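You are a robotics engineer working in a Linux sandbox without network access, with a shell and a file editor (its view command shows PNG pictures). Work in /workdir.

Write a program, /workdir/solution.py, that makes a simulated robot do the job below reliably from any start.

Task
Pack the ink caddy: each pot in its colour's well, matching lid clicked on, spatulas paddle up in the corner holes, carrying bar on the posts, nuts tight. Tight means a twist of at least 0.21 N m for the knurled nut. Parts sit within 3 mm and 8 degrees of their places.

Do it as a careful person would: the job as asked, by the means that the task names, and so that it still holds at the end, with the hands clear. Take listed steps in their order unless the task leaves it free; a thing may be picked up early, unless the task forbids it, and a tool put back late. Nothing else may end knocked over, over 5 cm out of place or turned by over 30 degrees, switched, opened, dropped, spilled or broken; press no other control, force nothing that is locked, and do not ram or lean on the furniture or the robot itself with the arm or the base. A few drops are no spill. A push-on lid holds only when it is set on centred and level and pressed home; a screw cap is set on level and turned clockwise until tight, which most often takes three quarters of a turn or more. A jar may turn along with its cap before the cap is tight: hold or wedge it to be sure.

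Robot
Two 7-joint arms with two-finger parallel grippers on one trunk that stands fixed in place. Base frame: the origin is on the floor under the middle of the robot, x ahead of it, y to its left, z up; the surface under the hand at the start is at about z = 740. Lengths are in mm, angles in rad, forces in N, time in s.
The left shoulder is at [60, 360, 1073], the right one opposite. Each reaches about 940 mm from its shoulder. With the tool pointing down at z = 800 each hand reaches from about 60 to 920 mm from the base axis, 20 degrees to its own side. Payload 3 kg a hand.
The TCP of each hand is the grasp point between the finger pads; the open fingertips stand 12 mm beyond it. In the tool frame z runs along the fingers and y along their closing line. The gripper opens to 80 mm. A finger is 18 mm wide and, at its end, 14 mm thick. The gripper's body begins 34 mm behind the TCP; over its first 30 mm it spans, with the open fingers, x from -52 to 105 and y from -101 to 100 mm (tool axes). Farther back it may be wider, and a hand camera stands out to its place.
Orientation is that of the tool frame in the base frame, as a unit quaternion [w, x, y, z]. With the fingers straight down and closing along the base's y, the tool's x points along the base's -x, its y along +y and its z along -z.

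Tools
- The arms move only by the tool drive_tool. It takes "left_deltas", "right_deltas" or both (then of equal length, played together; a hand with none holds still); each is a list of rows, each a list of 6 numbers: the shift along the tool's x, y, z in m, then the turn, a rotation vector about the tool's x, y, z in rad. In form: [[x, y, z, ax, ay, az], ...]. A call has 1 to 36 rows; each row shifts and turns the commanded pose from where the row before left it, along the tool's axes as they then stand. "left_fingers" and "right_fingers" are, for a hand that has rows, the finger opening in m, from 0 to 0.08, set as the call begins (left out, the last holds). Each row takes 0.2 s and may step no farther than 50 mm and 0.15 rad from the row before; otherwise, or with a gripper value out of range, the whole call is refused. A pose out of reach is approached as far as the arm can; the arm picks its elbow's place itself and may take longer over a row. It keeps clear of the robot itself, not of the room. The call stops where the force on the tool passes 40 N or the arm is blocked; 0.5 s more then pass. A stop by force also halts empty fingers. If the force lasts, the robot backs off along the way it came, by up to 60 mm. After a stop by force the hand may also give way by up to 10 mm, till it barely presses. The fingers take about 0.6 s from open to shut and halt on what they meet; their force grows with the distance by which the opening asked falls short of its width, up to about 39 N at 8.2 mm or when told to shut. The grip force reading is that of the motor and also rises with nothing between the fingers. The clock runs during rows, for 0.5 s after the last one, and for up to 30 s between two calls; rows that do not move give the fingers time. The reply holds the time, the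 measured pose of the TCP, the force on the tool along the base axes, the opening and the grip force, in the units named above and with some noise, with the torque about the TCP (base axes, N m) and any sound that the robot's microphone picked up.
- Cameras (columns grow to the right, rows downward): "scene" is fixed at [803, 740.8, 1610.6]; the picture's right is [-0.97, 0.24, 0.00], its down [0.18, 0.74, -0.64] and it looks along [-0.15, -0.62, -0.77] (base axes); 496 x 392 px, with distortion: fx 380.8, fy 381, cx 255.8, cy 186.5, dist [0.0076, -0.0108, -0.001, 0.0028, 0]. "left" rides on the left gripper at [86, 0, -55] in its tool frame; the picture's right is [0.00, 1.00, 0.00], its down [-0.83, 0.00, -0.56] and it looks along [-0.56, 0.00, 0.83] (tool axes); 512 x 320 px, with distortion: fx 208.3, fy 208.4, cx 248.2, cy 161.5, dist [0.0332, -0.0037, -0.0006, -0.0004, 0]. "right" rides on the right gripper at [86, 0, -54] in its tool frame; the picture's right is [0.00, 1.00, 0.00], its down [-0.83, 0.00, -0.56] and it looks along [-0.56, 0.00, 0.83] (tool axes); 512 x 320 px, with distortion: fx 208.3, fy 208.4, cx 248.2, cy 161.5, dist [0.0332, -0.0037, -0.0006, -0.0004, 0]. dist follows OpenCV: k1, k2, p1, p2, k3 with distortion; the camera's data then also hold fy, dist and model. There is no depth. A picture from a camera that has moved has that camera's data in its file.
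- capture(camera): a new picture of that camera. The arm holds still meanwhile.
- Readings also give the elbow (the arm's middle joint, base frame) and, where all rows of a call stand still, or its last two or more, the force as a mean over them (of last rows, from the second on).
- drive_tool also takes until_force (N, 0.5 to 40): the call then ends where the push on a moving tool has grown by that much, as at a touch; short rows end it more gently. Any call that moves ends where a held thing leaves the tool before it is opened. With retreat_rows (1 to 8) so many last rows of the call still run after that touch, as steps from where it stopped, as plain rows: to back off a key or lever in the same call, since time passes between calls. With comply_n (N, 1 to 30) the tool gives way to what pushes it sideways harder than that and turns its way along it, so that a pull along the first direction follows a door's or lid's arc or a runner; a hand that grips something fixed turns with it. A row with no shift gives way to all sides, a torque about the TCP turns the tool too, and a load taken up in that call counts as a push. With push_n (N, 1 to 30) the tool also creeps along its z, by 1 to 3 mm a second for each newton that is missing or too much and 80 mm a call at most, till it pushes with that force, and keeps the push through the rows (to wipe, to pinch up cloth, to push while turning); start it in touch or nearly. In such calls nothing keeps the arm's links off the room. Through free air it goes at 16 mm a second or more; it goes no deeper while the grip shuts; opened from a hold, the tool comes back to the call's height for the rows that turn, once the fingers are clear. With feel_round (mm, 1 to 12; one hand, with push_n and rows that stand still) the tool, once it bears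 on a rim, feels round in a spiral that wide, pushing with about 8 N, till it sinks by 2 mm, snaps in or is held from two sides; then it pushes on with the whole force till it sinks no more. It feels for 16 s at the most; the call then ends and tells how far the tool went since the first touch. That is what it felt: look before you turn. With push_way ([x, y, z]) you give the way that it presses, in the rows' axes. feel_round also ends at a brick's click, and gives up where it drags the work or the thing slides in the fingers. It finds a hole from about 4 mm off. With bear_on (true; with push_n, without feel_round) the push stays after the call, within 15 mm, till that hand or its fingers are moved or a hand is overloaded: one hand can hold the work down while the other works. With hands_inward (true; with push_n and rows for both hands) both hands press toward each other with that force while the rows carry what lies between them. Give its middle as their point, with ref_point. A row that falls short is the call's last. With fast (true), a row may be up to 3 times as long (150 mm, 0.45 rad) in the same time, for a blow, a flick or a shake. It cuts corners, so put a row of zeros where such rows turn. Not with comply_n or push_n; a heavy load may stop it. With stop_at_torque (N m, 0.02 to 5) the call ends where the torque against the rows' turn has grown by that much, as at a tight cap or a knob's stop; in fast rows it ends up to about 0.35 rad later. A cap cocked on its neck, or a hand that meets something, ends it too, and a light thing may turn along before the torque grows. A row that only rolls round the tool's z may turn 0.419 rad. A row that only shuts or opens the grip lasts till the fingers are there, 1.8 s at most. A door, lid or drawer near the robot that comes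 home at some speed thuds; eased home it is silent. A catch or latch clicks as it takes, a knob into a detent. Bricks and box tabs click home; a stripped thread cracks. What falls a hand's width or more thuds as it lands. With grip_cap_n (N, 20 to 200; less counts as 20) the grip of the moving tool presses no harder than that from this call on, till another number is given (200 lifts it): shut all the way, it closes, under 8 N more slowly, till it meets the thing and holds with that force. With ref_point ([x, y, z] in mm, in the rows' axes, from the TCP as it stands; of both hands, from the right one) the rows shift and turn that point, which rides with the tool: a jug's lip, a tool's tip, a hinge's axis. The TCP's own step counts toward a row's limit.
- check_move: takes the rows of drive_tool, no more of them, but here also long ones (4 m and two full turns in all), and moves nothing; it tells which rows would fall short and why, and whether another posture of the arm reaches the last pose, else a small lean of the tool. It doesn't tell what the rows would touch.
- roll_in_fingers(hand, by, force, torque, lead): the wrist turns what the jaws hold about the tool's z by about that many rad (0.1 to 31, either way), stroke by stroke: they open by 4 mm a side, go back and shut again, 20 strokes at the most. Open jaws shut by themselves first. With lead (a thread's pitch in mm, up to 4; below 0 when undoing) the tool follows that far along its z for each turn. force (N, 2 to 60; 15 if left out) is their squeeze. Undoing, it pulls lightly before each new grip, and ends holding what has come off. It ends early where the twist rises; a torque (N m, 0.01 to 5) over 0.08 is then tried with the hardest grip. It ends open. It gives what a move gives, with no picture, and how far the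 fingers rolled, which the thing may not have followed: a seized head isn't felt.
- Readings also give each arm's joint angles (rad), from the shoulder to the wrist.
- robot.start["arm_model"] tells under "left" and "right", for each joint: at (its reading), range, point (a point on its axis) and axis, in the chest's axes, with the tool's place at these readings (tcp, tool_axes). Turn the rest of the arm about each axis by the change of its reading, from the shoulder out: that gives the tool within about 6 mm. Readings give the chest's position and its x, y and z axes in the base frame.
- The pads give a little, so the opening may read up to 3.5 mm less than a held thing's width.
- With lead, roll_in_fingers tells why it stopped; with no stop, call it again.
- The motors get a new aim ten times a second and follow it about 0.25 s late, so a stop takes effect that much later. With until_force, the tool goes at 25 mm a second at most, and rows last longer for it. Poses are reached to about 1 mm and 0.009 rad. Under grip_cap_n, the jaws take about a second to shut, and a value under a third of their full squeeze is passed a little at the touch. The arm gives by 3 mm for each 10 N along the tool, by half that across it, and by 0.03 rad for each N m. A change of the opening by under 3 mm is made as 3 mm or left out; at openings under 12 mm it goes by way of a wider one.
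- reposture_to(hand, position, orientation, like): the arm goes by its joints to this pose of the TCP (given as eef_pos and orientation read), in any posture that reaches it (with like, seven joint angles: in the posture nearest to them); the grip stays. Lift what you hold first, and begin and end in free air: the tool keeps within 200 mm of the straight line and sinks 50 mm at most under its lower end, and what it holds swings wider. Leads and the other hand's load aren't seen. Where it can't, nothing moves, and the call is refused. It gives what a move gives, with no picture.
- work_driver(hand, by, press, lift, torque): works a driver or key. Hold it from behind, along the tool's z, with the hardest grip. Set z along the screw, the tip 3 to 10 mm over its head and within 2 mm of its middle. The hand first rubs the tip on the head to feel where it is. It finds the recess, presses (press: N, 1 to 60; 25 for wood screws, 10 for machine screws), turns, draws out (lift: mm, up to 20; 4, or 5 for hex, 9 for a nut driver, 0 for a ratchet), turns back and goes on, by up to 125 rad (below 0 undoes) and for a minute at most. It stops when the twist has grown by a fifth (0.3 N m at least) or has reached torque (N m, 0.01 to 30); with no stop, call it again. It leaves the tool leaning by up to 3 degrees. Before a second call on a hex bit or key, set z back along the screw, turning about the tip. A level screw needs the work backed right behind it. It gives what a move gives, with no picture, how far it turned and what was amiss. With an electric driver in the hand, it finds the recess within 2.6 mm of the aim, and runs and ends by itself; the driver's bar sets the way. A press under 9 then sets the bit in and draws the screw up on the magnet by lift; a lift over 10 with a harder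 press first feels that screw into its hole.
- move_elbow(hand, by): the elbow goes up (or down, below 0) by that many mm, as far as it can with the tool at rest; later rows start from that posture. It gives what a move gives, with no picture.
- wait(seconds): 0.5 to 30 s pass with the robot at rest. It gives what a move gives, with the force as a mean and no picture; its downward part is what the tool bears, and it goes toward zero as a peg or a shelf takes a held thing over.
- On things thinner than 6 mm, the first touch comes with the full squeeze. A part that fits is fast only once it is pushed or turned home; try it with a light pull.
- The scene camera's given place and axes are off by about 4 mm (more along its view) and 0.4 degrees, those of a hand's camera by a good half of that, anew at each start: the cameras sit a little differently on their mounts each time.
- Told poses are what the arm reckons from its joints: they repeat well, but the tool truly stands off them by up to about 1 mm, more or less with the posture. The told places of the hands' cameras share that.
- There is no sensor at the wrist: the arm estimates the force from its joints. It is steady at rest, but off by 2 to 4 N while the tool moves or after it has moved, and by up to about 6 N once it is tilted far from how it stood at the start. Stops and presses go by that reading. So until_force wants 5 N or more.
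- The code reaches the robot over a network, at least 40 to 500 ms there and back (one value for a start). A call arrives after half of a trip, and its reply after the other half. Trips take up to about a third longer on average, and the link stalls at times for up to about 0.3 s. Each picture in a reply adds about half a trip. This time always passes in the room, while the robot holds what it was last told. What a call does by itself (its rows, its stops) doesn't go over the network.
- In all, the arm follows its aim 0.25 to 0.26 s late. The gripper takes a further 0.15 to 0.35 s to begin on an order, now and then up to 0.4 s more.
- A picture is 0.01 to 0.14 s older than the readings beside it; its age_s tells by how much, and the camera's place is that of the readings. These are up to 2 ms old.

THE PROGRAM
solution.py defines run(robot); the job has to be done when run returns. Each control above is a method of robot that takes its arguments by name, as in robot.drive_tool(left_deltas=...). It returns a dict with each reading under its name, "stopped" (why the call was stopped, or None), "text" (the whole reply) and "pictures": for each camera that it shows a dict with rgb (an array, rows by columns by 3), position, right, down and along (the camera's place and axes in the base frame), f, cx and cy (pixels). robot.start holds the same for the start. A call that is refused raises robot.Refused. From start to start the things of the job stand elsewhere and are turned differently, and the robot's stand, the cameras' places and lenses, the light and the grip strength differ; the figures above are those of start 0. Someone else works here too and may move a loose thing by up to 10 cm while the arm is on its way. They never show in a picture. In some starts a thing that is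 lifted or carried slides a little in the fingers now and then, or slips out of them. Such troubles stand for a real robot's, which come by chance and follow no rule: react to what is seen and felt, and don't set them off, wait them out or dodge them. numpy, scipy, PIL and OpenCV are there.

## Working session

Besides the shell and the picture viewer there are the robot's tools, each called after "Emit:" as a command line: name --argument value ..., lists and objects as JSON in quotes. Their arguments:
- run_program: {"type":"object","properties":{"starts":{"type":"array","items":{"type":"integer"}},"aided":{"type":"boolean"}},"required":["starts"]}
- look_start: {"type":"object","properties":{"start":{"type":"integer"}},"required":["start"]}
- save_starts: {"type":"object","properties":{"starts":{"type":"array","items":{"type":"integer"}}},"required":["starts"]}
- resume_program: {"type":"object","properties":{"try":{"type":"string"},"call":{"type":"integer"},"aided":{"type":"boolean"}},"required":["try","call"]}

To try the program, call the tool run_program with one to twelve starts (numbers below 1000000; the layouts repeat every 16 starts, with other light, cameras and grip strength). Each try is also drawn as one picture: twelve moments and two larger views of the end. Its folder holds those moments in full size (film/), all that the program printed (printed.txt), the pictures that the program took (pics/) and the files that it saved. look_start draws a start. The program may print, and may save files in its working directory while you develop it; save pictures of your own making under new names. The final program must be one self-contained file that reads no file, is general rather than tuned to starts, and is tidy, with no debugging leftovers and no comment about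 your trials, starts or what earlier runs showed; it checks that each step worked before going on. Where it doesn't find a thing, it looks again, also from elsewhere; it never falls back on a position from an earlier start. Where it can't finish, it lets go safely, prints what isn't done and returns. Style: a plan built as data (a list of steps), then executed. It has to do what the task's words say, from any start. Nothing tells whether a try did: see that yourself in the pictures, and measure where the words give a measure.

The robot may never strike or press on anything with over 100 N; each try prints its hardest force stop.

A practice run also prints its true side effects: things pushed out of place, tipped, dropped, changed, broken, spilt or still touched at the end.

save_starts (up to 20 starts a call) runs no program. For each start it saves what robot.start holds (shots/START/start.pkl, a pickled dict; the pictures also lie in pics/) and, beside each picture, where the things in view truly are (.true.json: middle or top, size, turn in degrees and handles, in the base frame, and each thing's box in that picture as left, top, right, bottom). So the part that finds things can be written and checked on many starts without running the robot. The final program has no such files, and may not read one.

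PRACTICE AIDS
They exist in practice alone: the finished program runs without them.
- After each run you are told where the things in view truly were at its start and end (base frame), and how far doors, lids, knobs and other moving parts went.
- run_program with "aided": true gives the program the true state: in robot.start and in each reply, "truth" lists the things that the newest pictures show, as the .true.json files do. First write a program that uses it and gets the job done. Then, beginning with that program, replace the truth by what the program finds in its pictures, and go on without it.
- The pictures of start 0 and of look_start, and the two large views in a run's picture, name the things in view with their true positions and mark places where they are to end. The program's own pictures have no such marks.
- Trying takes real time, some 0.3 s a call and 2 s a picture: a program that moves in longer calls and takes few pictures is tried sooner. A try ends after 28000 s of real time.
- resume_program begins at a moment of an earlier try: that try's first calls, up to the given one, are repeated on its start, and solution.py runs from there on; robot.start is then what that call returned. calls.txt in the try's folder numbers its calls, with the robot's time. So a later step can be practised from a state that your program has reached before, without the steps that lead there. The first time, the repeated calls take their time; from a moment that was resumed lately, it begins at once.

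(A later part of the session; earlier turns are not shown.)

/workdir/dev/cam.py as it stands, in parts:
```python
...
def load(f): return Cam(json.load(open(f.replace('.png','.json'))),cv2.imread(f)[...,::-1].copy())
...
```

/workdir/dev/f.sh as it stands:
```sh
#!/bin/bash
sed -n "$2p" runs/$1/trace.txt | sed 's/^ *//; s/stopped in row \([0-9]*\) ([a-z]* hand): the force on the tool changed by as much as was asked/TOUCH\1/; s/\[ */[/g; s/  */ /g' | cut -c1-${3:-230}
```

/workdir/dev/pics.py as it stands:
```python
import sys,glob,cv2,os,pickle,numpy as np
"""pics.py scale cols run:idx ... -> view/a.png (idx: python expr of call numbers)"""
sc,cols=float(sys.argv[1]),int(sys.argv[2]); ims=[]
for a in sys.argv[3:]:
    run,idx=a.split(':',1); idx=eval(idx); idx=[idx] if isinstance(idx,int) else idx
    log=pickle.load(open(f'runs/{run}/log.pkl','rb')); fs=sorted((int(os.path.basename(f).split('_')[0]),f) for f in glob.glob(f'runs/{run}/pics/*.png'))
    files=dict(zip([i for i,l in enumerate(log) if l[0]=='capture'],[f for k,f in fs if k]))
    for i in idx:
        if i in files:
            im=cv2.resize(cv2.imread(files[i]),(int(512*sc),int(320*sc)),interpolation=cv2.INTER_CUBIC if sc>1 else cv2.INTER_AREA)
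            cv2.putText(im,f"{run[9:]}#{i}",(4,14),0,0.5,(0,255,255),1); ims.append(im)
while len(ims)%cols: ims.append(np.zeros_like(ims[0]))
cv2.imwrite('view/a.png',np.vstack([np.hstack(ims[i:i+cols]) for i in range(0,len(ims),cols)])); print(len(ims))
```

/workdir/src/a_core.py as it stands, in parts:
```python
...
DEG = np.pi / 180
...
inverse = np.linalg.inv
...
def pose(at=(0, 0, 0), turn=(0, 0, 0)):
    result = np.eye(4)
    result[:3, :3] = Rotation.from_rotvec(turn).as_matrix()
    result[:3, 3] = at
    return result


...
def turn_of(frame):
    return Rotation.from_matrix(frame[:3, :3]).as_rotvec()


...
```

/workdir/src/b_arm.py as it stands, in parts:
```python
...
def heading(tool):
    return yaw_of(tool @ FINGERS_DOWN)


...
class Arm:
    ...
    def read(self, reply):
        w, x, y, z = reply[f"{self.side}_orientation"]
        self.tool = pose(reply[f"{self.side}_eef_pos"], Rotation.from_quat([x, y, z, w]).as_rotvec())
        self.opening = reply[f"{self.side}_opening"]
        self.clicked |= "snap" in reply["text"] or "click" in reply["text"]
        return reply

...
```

```bash
cd /workdir; dev/f.sh 010_start6 427,475 200; echo; dev/f.sh 010_start17 644,690 200
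```

```text
== click_on blue lid [500.1 -196.1 751.7 y0.0 t0.0]
#268 t504 r n11 [499.2 -195.6 831.7 y50.2 t0.2] F[0.1, 0.4, 0.4] o76.0 fingers=0.076 
#269 capture right
measure blue lid [500.7 -196.1 751.6 y0.0 t0.0] d[0.6 0. -0.2] s0.75 n67
pick blue lid right cost 5.4 [500.7 -196.1 766.6 y50.0 t0.0]
#270 t506 r n1 [499.9 -195.0 816.8 y49.5 t0.3] F[-0.1, 1.4, 0.7] o68.0 fingers=0.068 
#271 t507 r n1 [501.6 -196.2 816.8 y50.1 t0.2] F[-0.2, 1.4, 0.7] o68.0 
#272 t508 r n1 [500.0 -196.0 816.4 y50.2 t0.3] F[1.2, 0.3, 1.1] o68.0 
#273 t511 r n13 [500.3 -195.8 766.1 y50.2 t0.2] F[1.1, 0.2, 1.6] o68.0 force=7 
#274 t513 r n1 [500.3 -195.9 766.1 y50.2 t0.2] F[1.0, 0.5, 1.5] o52.5 fingers=0 
#275 t518 r n18 [696.3 -62.4 833.9 y90.3 t0.1] F[0.0, 0.5, 1.0] o52.5 
#276 capture right
grip blue lid d[-0.3 0.4 -0.4] r[-0. -0.2 -0. ] foot[-0.5 0.4 14.2] s 0.62 0.64 0.50 0.47 46
caddy True [651.8 11.2 752.4 y0.3 t0.0] s0.73 n235
#277 t519 r n1 [694.9 -61.6 835.7 y90.3 t0.5] F[0.3, 0.0, -0.2] o52.5 
#278 t520 r n1 [696.2 -62.9 834.4 y90.6 t0.1] F[0.9, 0.3, 0.6] o52.5 
#279 t521 r n1 [696.2 -63.4 836.1 y90.2 t0.2] F[-0.1, 1.1, 0.3] o52.5 
#280 t524 r n11 [696.5 -63.1 822.3 y90.3 t0.2] F[0.4, 1.7, 0.0] o52.5 force=7 TOUCH8
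#281 capture right
grip blue lid d[-0.2 0.2 -0. ] r[0. -0.2 -0. ] foot[-0.7 0.6 14.2] s 0.65 0.66 0.49 0.64 43
#282 t525 r n1 [694.7 -62.9 835.4 y90.2 t0.2] F[0.7, 0.9, -0.5] o52.5 
#283 capture right
grip blue lid d[-0. -0. 0.1] r[0.1 0.1 0. ] foot[-0.7 0.6 14.3] s 0.65 0.65 0.33 0.58 45
caddy True [652.0 11.3 752.6 y0.3 t0.0] s0.72 n239
#284 t527 r n1 [694.9 -61.9 834.8 y90.3 t0.5] F[1.1, 0.8, 0.1] o52.5 
#285 t528 r n1 [697.1 -63.8 835.3 y90.1 t0.4] F[0.7, 0.6, 0.4] o52.5 
#286 t529 r n1 [696.5 -62.4 835.8 y90.6 t0.4] F[0.5, 1.1, -1.0] o52.5 
#287 t531 r n11 [696.7 -61.9 822.2 y90.6 t0.4] F[0.7, -0.2, 1.6] o52.5 force=7 TOUCH7
#288 capture right
grip blue lid d[-0.1 0. -0. ] r[0. -0.3 0. ] foot[-0.9 0.6 14.2] s 0.63 0.63 0.63 0.59 33
#289 t532 r n1 [694.6 -62.2 835.7 y90.6 t0.4] F[0.7, 0.8, -0.7] o52.5 
#290 capture right
grip blue lid d[-0. 0. 0.1] r[0. 0.2 0. ] foot[-0.8 0.6 14.3] s 0.68 0.68 0.42 0.41 46
caddy True [652.0 11.3 752.5 y0.3 t0.0] s0.72 n240
#291 t534 r n1 [694.5 -61.9 835.4 y90.3 t0.7] F[0.5, 0.9, -0.4] o52.5 
#292 t535 r n1 [697.1 -63.4 835.2 y90.2 t0.4] F[0.0, 1.9, 0.3] o52.5 
#293 t536 r n1 [697.1 -63.4 835.4 y90.2 t0.4] F[0.0, 1.7, 0.3] o52.5 
#294 t537 r n1 [697.7 -64.5 836.4 y90.2 t0.4] F[-0.2, 2.5, 0.1] o52.5 
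#295 t538 r n1 [696.3 -64.7 834.9 y90.2 t0.4] F[1.3, 2.0, 0.7] o52.5 
#296 t539 r n1 [697.0 -64.3 834.6 y90.2 t0.4] F[-0.9, 2.0, 0.7] o52.5 
#297 t541 r n11 [697.7 -64.2 822.4 y90.2 t0.4] F[0.4, 1.2, 1.0] o52.5 force=7 TOUCH8
#298 capture right
grip blue lid d[-0. 0. -0.1] r[0. -0.4 -0. ] foot[-0.9 0.6 14.3] s 0.63 0.64 0.54 0.54 44
#299 t543 r n1 [694.5 -64.7 834.1 y90.2 t0.4] F[1.4, 1.8, -0.8] o52.5 
#300 t544 r n1 [697.5 -63.2 834.8 y90.2 t0.4] F[-0.4, 1.0, -0.6] o52.5 
#301 capture right
grip blue lid d[-0. 0.1 0.1] r[0.1 0.1 0. ] foot[-0.9 0.7 14.4] s 0.68 0.66 0.59 0.40 52
caddy True [652.0 11.3 752.7 y0.3 t0.0] s0.71 n237
#302 t545 r n1 [695.1 -62.8 835.1 y90.2 t0.7] F[1.8, 1.0, -0.2] o52.5 

== seat spatula [617.3 -288.5 751.9 y-0.5 t0.3]
#425 t643 r n8 [617.0 -288.7 913.7 y-0.3 t0.1] F[0.6, -0.4, -0.3] o40.2 fingers=0.04 stops so far: 1, the hardest at 40 N
#426 capture right
measure spatula [619.4 -289.3 751.9 y-1.3 t1.3] d[2.1 -0.7 -0. ] s0.70 n98
pick spatula right cost 0.6 [617.3 -289.2 847.8 y-1.3 t0.0]
#427 t644 r n1 [617.5 -289.4 898.0 y-1.4 t0.2] F[-0.7, -1.1, -0.8] o32.0 fingers=0.032 stops so far: 1, the hardest at 40 N
#428 t647 r n13 [617.9 -288.8 847.1 y-1.4 t0.2] F[-0.6, -1.9, -0.4] o32.0 force=7 stops so far: 1, the hardest at 40 N
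#429 t649 r n1 [618.1 -288.9 847.1 y-1.4 t0.2] F[-0.4, -2.1, -0.5] o17.9 fingers=0 stops so far: 1, the hardest at 40 N
#430 t652 r n13 [641.4 -24.5 883.1 y-0.2 t1.3] F[-0.3, -1.6, -1.2] o17.9 stops so far: 1, the hardest at 40 N
#431 capture right
grip spatula d[-4.1 0.4 0.6] r[-0.3 3.6 -0.1] foot[1. 0.8 95.7] s 0.58 0.67 0.36 0.61 52
caddy True [703.3 110.8 752.2 y-0.3 t0.0] s0.71 n239
#432 t653 r n1 [637.0 -24.9 883.5 y-0.6 t2.9] F[0.8, -0.7, -0.2] o17.9 stops so far: 1, the hardest at 40 N
#433 t654 r n1 [637.8 -25.4 884.1 y-0.6 t2.4] F[-0.5, -0.4, -0.2] o17.9 stops so far: 1, the hardest at 40 N
#434 t655 r n1 [637.8 -25.5 884.1 y-0.6 t2.5] F[-0.6, -0.3, -0.2] o17.9 stops so far: 1, the hardest at 40 N
#435 capture right
grip spatula d[5.9 0.5 -4.3] r[0.2 -2.3 0.1] foot[3. 1.1 91.3] s 0.68 0.76 0.68 0.64 52
caddy True [703.1 110.8 752.0 y-0.2 t0.0] s0.73 n273
#436 t656 r n1 [642.3 -26.3 879.0 y-0.2 t0.4] F[-1.1, -0.4, -0.3] o17.9 stops so far: 1, the hardest at 40 N
#437 t657 r n1 [643.4 -24.8 879.1 y-0.2 t0.5] F[-1.1, -1.3, -0.9] o17.9 stops so far: 1, the hardest at 40 N
#438 t658 r n1 [643.4 -26.3 880.3 y-0.2 t0.5] F[-1.2, -0.8, -1.4] o17.9 stops so far: 1, the hardest at 40 N
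#439 capture right
grip spatula d[0. 0.2 0. ] r[0.2 -0. 0.1] foot[3. 1.1 91.4] s 0.79 0.79 0.63 0.67 49
caddy True [703.1 110.9 752.2 y-0.2 t0.0] s0.71 n250
#440 t659 r n1 [643.4 -26.0 879.2 y-0.2 t0.2] F[-0.6, -0.6, -1.0] o17.9 stops so far: 1, the hardest at 40 N
#441 t661 r n14 [642.7 -25.8 869.6 y-0.2 t0.2] F[-2.0, -0.9, 0.0] o17.9 force=7 stops so far: 1, the hardest at 40 N TOUCH6
#442 capture right
grip spatula d[0. 0.1 -0. ] r[0.1 0.2 0. ] foot[3.3 1.1 91.4] s 0.81 0.81 0.75 0.70 49
#443 t662 r n1 [644.2 -26.5 879.0 y-0.2 t0.1] F[-0.5, -1.1, -0.8] o17.9 stops so far: 1, the hardest at 40 N
#444 capture right
grip spatula d[0. 0. -0.] r[0. 0.1 0. ] foot[3.5 1.1 91.4] s 0.81 0.81 0.70 0.67 50
caddy True [703.0 111.0 752.3 y-0.2 t0.0] s0.72 n254
#445 t663 r n1 [643.2 -25.8 879.3 y-0.2 t0.2] F[-0.2, -0.9, -0.9] o17.9 stops so far: 1, the hardest at 40 N
#446 t664 r n1 [643.5 -26.2 879.4 y-0.2 t0.8] F[-0.3, -0.7, -1.2] o17.9 stops so far: 1, the hardest at 40 N
#447 t666 r n14 [642.9 -26.6 870.3 y-0.2 t0.8] F[-0.8, -0.7, -0.6] o17.9 force=7 stops so far: 1, the hardest at 40 N TOUCH6
#448 capture right
grip spatula d[0. 0. -0.] r[0. 0. 0.] foot[3.5 1.1 91.3] s 0.81 0.81 0.76 0.71 49
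#449 t667 r n1 [643.5 -25.9 879.0 y-0.2 t0.7] F[-0.3, -1.2, -2.6] o17.9 stops so far: 1, the hardest at 40 N
#450 capture right
grip spatula d[0. 0. -0.] r[0. 0. 0.] foot[3.6 1.1 91.3] s 0.80 0.81 0.69 0.71 49
caddy True [703.1 111.1 752.3 y-0.2 t0.0] s0.72 n248
#451 t668 r n1 [643.6 -26.8 879.9 y-0.2 t0.8] F[-0.2, -0.9, -2.0] o17.9 stops so far: 1, the hardest at 40 N
#452 t669 r n1 [643.4 -26.5 879.4 y-0.2 t0.5] F[-0.5, -0.7, -1.0] o17.9 stops so far: 1, the hardest at 40 N
#453 t670 r n1 [643.3 -25.1 879.4 y-0.2 t0.8] F[-0.9, -0.5, -0.7] o17.9 stops so far: 1, the hardest at 40 N
#454 t671 r n1 [642.1 -25.3 879.4 y-0.2 t0.8] F[-0.4, -1.0, -0.8] o17.9 stops so far: 1, the hardest at 40 N
#455 t673 r n14 [642.4 -25.3 869.3 y-0.2 t0.8] F[-0.6, -0.4, -0.9] o17.9 force=7 stops so far: 1, the hardest at 40 N TOUCH7
#456 capture right
```

```bash
cd /workdir; cat dev/t_cmd2.py; cat > /tmp/a.py <<'E'
exec(open('dev/lab.py').read())
log=pickle.load(open('runs/010_start6/log.pkl','rb'))
print(log[276][2].keys()); print(log[276][2]['text'][:600])
def tool(r,h):
    w,x,y,z=r[h+'_orientation']; return pose(r[h+'_eef_pos'],Rotation.from_quat([x,y,z,w]).as_rotvec())
def told(p):
    t=pose(p['position']); t[:3,:3]=Rotation.from_matrix(np.column_stack([p['right'],p['down'],p['along']])).as_matrix(); return t
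lens=inverse(tool(log[0][2],'right'))@told(log[0][2]['pictures']['right'])
print(lens)
for i in range(272,303):
    n,kw,r=log[i]
    if n=='capture': print(i,'cap',(told(r['pictures']['right'])@inverse(lens))[:3,3])
    else:
        rows=np.array(kw['right_deltas']); T=tool(r,'right'); print(i,'mov',T[:3,3],'cmd shift',T[:3,:3]@rows[:,:3].sum(0)*1000,'turn',rows[:,3:].sum(0)/DEG)
E
python3 /tmp/a.py
```

```text
exec(open('dev/lab.py').read())
def meas(r,h):
    w,x,y,z=r[h+'_orientation']; return pose(r[h+'_eef_pos'],Rotation.from_quat([x,y,z,w]).as_rotvec())
G={}
for run in glob.glob('runs/010_*'):
    log=pickle.load(open(run+'/log.pkl','rb')); last={h:meas(log[0][2],h) for h in('left','right')}; prev=None; ps=False
    for i,(n,kw,r) in enumerate(log):
        if n=='roll_in_fingers': last[kw['hand']]=meas(r,kw['hand']); prev=None; ps=True
        if n!='drive_tool': continue
        h='left' if 'left_deltas' in kw else 'right'; c=last[h]
        for row in kw[h+'_deltas']: c=c@pose(np.array(row[:3])*1000,row[3:])
        m=meas(r,h); d=np.r_[(m-c)[:3,3],turn_of(m@inverse(c))/DEG]; L=norm((c-last[h])[:3,3]); N=len(kw[h+'_deltas'])
        k=('force-stop' if r['stopped'] else 'force') if 'until_force' in kw else 'still' if L<1e-6 else 'tiny' if L<1 else 'small' if L<4 else 'mid' if L<70 else 'long'
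        if ps: k+='/after stop'
        if not r['stopped'] or 'until_force' in kw: G.setdefault(k,[]).append(d)
        if prev is not None and k in('tiny','small') and prev[0] in('tiny','small'): G.setdefault('pairs',[]).append(np.r_[d,prev[1]])
        if prev is not None and k[:5]=='force' and prev[0] in('tiny','small'): G.setdefault('pairs2',[]).append(np.r_[d,prev[1]])
        prev=(k,d); last[h]=m; ps=bool(r['stopped'])
for k,v in sorted(G.items()):
    v=np.array(v)
    if k[:5]=='pairs': print(k,len(v),np.array([np.corrcoef(v[:,j],v[:,6+j])[0,1] for j in range(6)]))
    else: print(k,len(v),'med',np.median(v,axis=0),'sd',1.48*np.median(abs(v-np.median(v,axis=0)),axis=0))
dict_keys(['stopped', 'text', 'taken', 'pictures'])
taken
[[ -0.    -0.83  -0.56  85.4 ]
 [  1.    -0.    -0.     0.81]
 [  0.    -0.56   0.83 -53.23]
 [  0.     0.     0.     1.  ]]
272 mov [ 500.  -196.   816.4] cmd shift [-0.88  0.15 -0.23] turn [-0.21 -0.1   0.05]
273 mov [ 500.3 -195.8  766.1] cmd shift [ -0.09  -0.04 -49.83] turn [0. 0. 0.]
274 mov [ 500.3 -195.9  766.1] cmd shift [0. 0. 0.] turn [0. 0. 0.]
275 mov [696.3 -62.4 833.9] cmd shift [126.05 194.77  69.38] turn [  0.14   0.09 -40.25]
276 cap [698.2  -63.32 834.39]
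277 mov [694.9 -61.6 835.7] cmd shift [-1.65  0.33  0.76] turn [ 0.1   0.2  -0.07]
278 mov [696.2 -62.9 834.4] cmd shift [ 1.65 -1.38 -0.56] turn [-0.24 -0.28 -0.09]
279 mov [696.2 -63.4 836.1] cmd shift [ 0.35 -0.1   0.76] turn [0.08 0.21 0.23]
280 mov [696.5 -63.1 822.3] cmd shift [  0.   0. -28.] turn [0. 0. 0.]
281 cap [698.48 -63.9  822.32]
282 mov [694.7 -62.9 835.4] cmd shift [-2.31  0.49 13.78] turn [ 0.12 -0.06  0.19]
283 cap [696.51 -64.01 836.2 ]
284 mov [694.9 -61.9 834.8] cmd shift [ 0.46  0.92 -0.82] turn [-0.    0.31 -0.09]
285 mov [697.1 -63.8 835.3] cmd shift [ 2.07 -1.2   0.55] turn [-0.35 -0.18 -0.11]
286 mov [696.5 -62.4 835.8] cmd shift [-0.14  0.72  0.08] turn [ 0.3   0.15 -0.35]
287 mov [696.7 -61.9 822.2] cmd shift [  0.  -0. -28.] turn [0. 0. 0.]
288 cap [698.81 -62.77 822.29]
289 mov [694.6 -62.2 835.7] cmd shift [-2.31  0.37 13.51] turn [ 0.   -0.03  0.15]
290 cap [696.72 -63.28 835.47]
291 mov [694.5 -61.9 835.4] cmd shift [ 0.31  0.01 -0.07] turn [0.21 0.12 0.36]
292 mov [697.1 -63.4 835.2] cmd shift [ 2.52 -1.38 -0.05] turn [-0.55 -0.25 -0.1 ]
293 mov [697.1 -63.4 835.4] cmd shift [-0.08  0.13  0.19] turn [ 0.18  0.16 -0.26]
294 mov [697.7 -64.5 836.4] cmd shift [ 0.  -1.2  0. ] turn [0. 0. 0.]
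295 mov [696.3 -64.7 834.9] cmd shift [-0.6 -0.1 -1. ] turn [0. 0. 0.]
296 mov [697.  -64.3 834.6] cmd shift [0.8 0.1 0.5] turn [0. 0. 0.]
297 mov [697.7 -64.2 822.4] cmd shift [  0.  -0. -28.] turn [0. 0. 0.]
298 cap [699.59 -65.05 822.32]
299 mov [694.5 -64.7 834.1] cmd shift [-2.59  0.76 12.28] turn [ 0.01 -0.    0.18]
300 mov [697.5 -63.2 834.8] cmd shift [2.5 0.4 0.5] turn [0. 0. 0.]
301 cap [699.25 -63.96 835.1 ]
302 mov [695.1 -62.8 835.1] cmd shift [-2.17  0.72  0.45] turn [ 0.07  0.4  -0.1 ]
```

```bash
cd /workdir; cat > /tmp/a.py <<'E'
exec(open('dev/lab.py').read())
def tool(r,h):
    w,x,y,z=r[h+'_orientation']; return pose(r[h+'_eef_pos'],Rotation.from_quat([x,y,z,w]).as_rotvec())
def told(p):
    t=pose(p['position']); t[:3,:3]=Rotation.from_matrix(np.column_stack([p['right'],p['down'],p['along']])).as_matrix(); return t
for run in ('010_start6','010_start17','010_start20','010_start25','010_start30'):
  log=pickle.load(open(f'runs/{run}/log.pkl','rb'))
  for h in ('right','left'):
    lens=inverse(tool(log[0][2],h))@told(log[0][2]['pictures'][h])
    out=[]
    for i,(n,kw,r) in enumerate(log):
        if n=='capture' and kw['camera']==h:
            j=max(k for k in range(i) if log[k][0] not in('capture','check_move')); T=tool(log[j][2],h)
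            l=inverse(T)@told(r['pictures'][h]); out.append([heading(T)/DEG,*l[:3,3],*turn_of(l@inverse(lens))/DEG])
    out=np.array(out)
    print(run,h,'start',lens[:3,3],'median',np.median(out[:,1:],axis=0),'sd',out[:,1:].std(axis=0))
    for a in range(-180,180,45):
        m=(out[:,0]>=a-22.5)&(out[:,0]<a+22.5)
        if m.sum()>1 and run=='010_start6': print('   ',a,m.sum(),np.median(out[m,1:],axis=0),out[m,1:].std(axis=0))
E
python3 /tmp/a.py
```

```text
010_start6 right start [ 85.4    0.81 -53.23] median [ 86.22  -1.2  -53.38  -0.06   0.01  -0.1 ] sd [0.45 1.08 0.28 0.06 0.05 0.06]
    -90 2 [ 86.92   1.48 -53.05   0.02   0.02  -0.16] [0.12 0.06 0.33 0.01 0.05 0.03]
    -45 14 [ 86.69   1.42 -53.47  -0.     0.07  -0.11] [0.38 0.23 0.18 0.04 0.04 0.05]
    0 3 [ 85.62   0.38 -53.13  -0.06   0.03  -0.13] [0.06 0.03 0.19 0.05 0.03 0.04]
    45 12 [ 85.64  -0.98 -53.42  -0.07   0.03  -0.08] [0.18 0.48 0.42 0.06 0.05 0.07]
    90 61 [ 86.22  -1.38 -53.35  -0.07  -0.    -0.1 ] [0.24 0.22 0.24 0.05 0.05 0.06]
010_start6 left start [ 86.1   -0.03 -55.8 ] median [ 85.66  -0.37 -55.7    0.06  -0.    -0.06] sd [0.36 0.39 0.27 0.06 0.05 0.06]
    -90 20 [ 85.49  -0.44 -55.63   0.07  -0.02  -0.06] [0.29 0.22 0.24 0.05 0.04 0.04]
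    -45 10 [ 85.84  -0.48 -55.79   0.06   0.01  -0.07] [0.22 0.42 0.37 0.04 0.06 0.05]
    0 7 [ 86.1   -0.25 -55.77   0.03   0.02  -0.04] [0.16 0.2  0.17 0.06 0.04 0.06]
    45 5 [ 86.03   0.22 -55.94  -0.01  -0.01  -0.04] [0.34 0.18 0.14 0.05 0.06 0.07]
010_start17 right start [ 84.7   1.1 -54.2] median [ 84.92   0.85 -54.12   0.02   0.01  -0.03] sd [0.63 0.92 0.35 0.05 0.07 0.04]
010_start17 left start [ 85.9  -0.4 -55.8] median [ 85.35  -0.25 -55.56  -0.05   0.04  -0.04] sd [0.35 0.27 0.26 0.06 0.05 0.05]
010_start20 right start [ 87.1   0.3 -54.2] median [ 86.79   0.42 -54.44  -0.03   0.01   0.03] sd [0.65 0.78 0.41 0.06 0.08 0.1 ]
010_start20 left start [ 84.9    0.07 -55.7 ] median [ 85.77   0.25 -55.71   0.05   0.05  -0.06] sd [0.46 0.38 0.3  0.07 0.07 0.07]
010_start25 right start [ 86.6  -0.2 -54.5] median [ 85.91  -0.81 -54.36   0.03   0.01  -0.02] sd [0.59 0.65 0.27 0.06 0.06 0.08]
010_start25 left start [ 85.2   0.  -55.5] median [ 85.67   0.1  -55.41  -0.03   0.01   0.06] sd [0.38 0.42 0.42 0.08 0.06 0.12]
010_start30 right start [ 87.3  -0.8 -54.2] median [ 86.51   0.5  -54.25  -0.01   0.06   0.04] sd [0.95 1.01 0.35 0.06 0.06 0.07]
010_start30 left start [ 85.29   0.5  -55.87] median [ 85.66   0.36 -55.68   0.01   0.02  -0.  ] sd [0.49 0.37 0.3  0.06 0.07 0.07]
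```

```bash
cd /workdir; for r in runs/010_start{6,17,20,25,30}; do echo $r; grep -h "grip nut" $r/trace.txt | sed 's/.*foot/foot/' | cut -c1-40 | tr '\n' ';'; echo; grep -n "passed 40\|force on the tool passed\|overload" $r/trace.txt | cut -c1-220; done; dev/f.sh 010_start30 577,604 260
```

```text
runs/010_start6
foot[-0.3 -0.1 14.3] s 0.65 0.65 0.49 0.;foot[ 0.  -0.  15.4] s 0.69 0.65 0.71 0.;
921:    #613 t952 l n1 [447.3 52.6 768.5 y-99.8 t0.4] F[-0.1, 0.4, 2.6] o0.0 fingers=0 stops so far: 1, the hardest at 44 N stopped in row 1 (left hand): the force on the tool passed its limit at 44 N (the readings are f
runs/010_start17
foot[ 0.1 -0.3 26.3] s 0.74 0.55 0.71 0.;foot[-0.7 -0.3 15.2] s 0.68 0.68 0.67 0.;
628:    #415 t628 r n1 [692.3 -289.1 847.5 y-2.1 t0.2] F[-0.2, -1.6, 0.5] o17.9 fingers=0 stops so far: 1, the hardest at 40 N stopped in row 1 (right hand): the force on the tool passed its limit at 40 N (the readings a
runs/010_start20
foot[ 0.4  0.2 15. ] s 0.76 0.74 0.71 0.;foot[ 0.4  0.2 15. ] s 0.75 0.74 0.63 0.;foot[ 0.4  0.2 15. ] s 0.75 0.75 0.62 0.;foot[-0.2  0.2 14.6] s 0.75 0.78 0.70 0.;
runs/010_start25
foot[-4.6  0.1 11.4] s 0.68 0.56 0.57 0.;foot[-0.5  0.1 14.6] s 0.66 0.72 0.60 0.;foot[-1.1  0.  14.7] s 0.71 0.69 0.73 0.;
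runs/010_start30
foot[ 0.1  0.8 26.6] s 0.66 0.63 0.52 0.;foot[-9.   0.7 20.8] s 0.59 0.69 0.68 0.;foot[-9.1  0.7 20.6] s 0.62 0.61 0.64 0.;
== screw_on nut [508.8 189.1 739.9 y0.0 t0.0]
#350 t642 l n10 [508.1 188.4 831.6 y-100.0 t0.2] F[-1.4, 1.5, 1.0] o51.1 fingers=0.051 
#351 capture left
measure nut [508.2 189.2 739.8 y0.0 t0.0] d[-0.6 0.2 -0. ] s0.73 n70
measure nut [518.5 45.9 743.5 y176.8 t21.6] d[-0.3 0.9 -0.1] s0.66 n83
pick nut left cost 0.1 [508.2 189.2 766.6 y-100.0 t0.0]
#352 t644 l n1 [508.4 189.1 817.1 y-100.1 t0.2] F[-1.2, 1.3, 1.4] o42.9 fingers=0.043 
#353 t648 l n13 [508.2 189.0 766.5 y-100.1 t0.2] F[-0.3, -0.4, 1.1] o42.9 force=7 
#354 t649 l n1 [508.1 189.0 766.6 y-100.1 t0.2] F[-0.4, -0.2, 1.0] o27.0 fingers=0 
#355 t653 l n14 [702.6 297.0 904.0 y-80.5 t0.3] F[-3.2, 0.2, -1.7] o27.0 
#356 capture left
grip nut d[-0.1 0.7 -0.2] r[-0.2 -0.1 0. ] foot[0.1 0.8 26.6] s 0.66 0.63 0.52 0.46 52
caddy True [702.3 160.3 751.6 y-0.0 t0.0] s0.57 n166
#357 t654 l n1 [701.9 295.7 904.5 y-80.0 t0.3] F[-2.1, 0.1, -0.9] o27.0 
#358 t655 l n1 [701.2 296.5 904.2 y-80.0 t0.5] F[-2.9, -0.2, -0.1] o27.0 
#359 t656 l n1 [702.0 296.0 903.9 y-80.0 t0.5] F[-0.6, 1.5, -0.3] o27.0 
#360 t658 l n9 [702.0 296.1 888.7 y-80.0 t0.5] F[-0.8, 0.3, 2.7] o27.0 force=7 TOUCH8
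inserted d[0.2 0.1 -0.5]
#361 t710 l n0 [701.9 296.2 886.1 y-76.4 t0.8] F[-0.3, 0.1, -1.2] o42.2 by=12.5 force=15 torque=0.3 lead=1.25 fingers rolled: 12.497 strokes: 6
#362 t764 l n0 [702.1 295.7 882.9 y-73.2 t1.5] F[0.0, 0.9, 0.5] o42.2 by=12.5 force=15 torque=0.3 lead=1.25 fingers rolled: 12.497 strokes: 6
#363 t817 l n0 [702.2 296.2 880.0 y-69.6 t2.0] F[-0.7, -0.4, -0.5] o42.2 by=12.5 force=15 torque=0.3 lead=1.25 fingers rolled: 12.497 strokes: 6
#364 t831 l n0 [702.2 296.5 880.0 y-89.2 t1.9] F[-2.5, 1.2, -1.1] o42.2 by=12.5 force=15 torque=0.3 lead=1.25 fingers rolled: 0.209 strokes: 2 stopped: the twist at the wrist rose to the torque asked for
#365 t832 l n1 [702.2 296.5 880.0 y-89.2 t1.9] F[-2.5, 1.2, -1.1] o39.2 fingers=0.039 
#366 t834 l n4 [701.8 296.4 944.8 y-89.2 t1.9] F[0.1, -0.3, -1.2] o39.2 
#367 capture left
caddy True [702.2 160.8 751.6 y-0.2 t0.0] s0.56 n208
measure nut [702.4 296.7 854.5 y0.0 t0.0] d[-0.2 -0.1 -0. ] s0.63 n71
confirmed d[0.1 0.4 -0.1] t0.0
```

```bash
cd /workdir; for r in runs/010_start{6,17,20,25,30}; do echo $r; grep -n "stopped in" $r/trace.txt | grep -v "as much as was asked" | cut -c1-260; done; python3 dev/pics.py 1 2 010_start17:431,435 010_start30:9,11
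```

```text
runs/010_start6
921:    #613 t952 l n1 [447.3 52.6 768.5 y-99.8 t0.4] F[-0.1, 0.4, 2.6] o0.0 fingers=0 stops so far: 1, the hardest at 44 N stopped in row 1 (left hand): the force on the tool passed its limit at 44 N (the readings are from after the stop); the commanded pose 
runs/010_start17
628:    #415 t628 r n1 [692.3 -289.1 847.5 y-2.1 t0.2] F[-0.2, -1.6, 0.5] o17.9 fingers=0 stops so far: 1, the hardest at 40 N stopped in row 1 (right hand): the force on the tool passed its limit at 40 N (the readings are from after the stop); the commanded p
runs/010_start20
runs/010_start25
runs/010_start30
4
```

View /workdir/view/a.png

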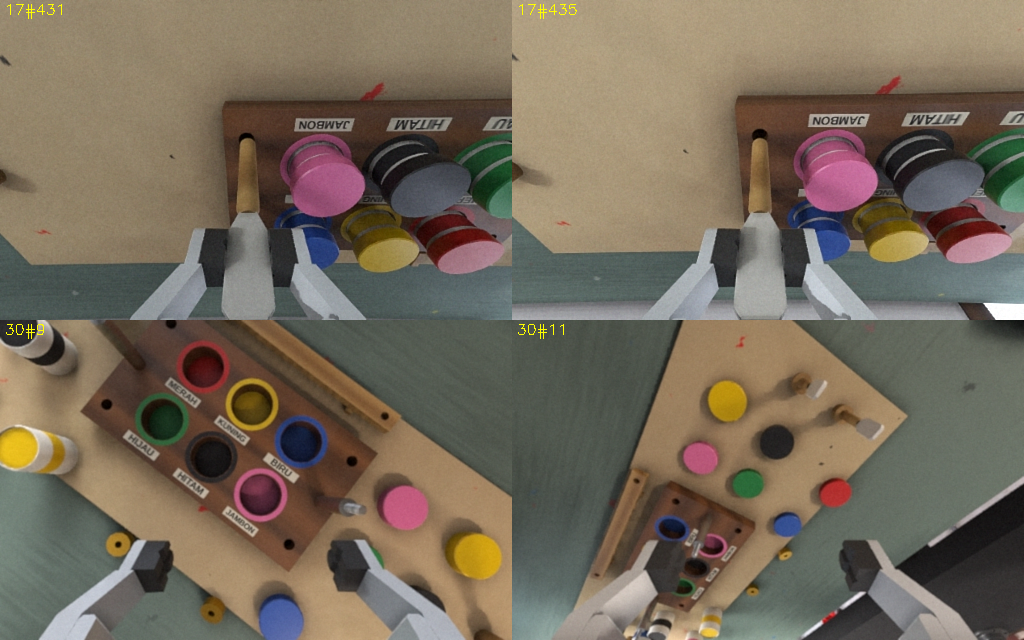

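```bash
cd /workdir; for r in runs/009_* runs/010_*; do echo $r $(grep -o "the hardest at [0-9]* N" $r/trace.txt | sort | uniq | tr '\n' ' '); done; grep -n "stopped in" runs/010_start2/trace.txt runs/009*/trace.txt | grep -v "as much as was asked" | cut -c1-250
```

```text
runs/009_start2
runs/009_start3
runs/009_start6
runs/009_start8
runs/010_start17 the hardest at 40 N
runs/010_start2
runs/010_start20
runs/010_start25
runs/010_start30
runs/010_start6 the hardest at 44 N
runs/010_start2/trace.txt:67:    #38 t95 l n27 [647.3 184.3 897.7 y-90.9 t11.8] F[1.1, -0.8, -0.4] o0.0  stopped in row 14 (left hand): the held thing left the tool; the commanded pose is now the measured one
runs/010_start2/trace.txt:68:!! TROUBLE the left arm was stopped: stopped in row 14 (left hand): the held thing left the tool; the commanded pose is now the measured onegrep: runs/009_start2/trace.txt: No such file or directory
grep: runs/009_start3/trace.txt: No such file or directory
grep: runs/009_start6/trace.txt: No such file or directory
grep: runs/009_start8/trace.txt: No such file or directory
grep: runs/009*/trace.txt: No such file or directory
```

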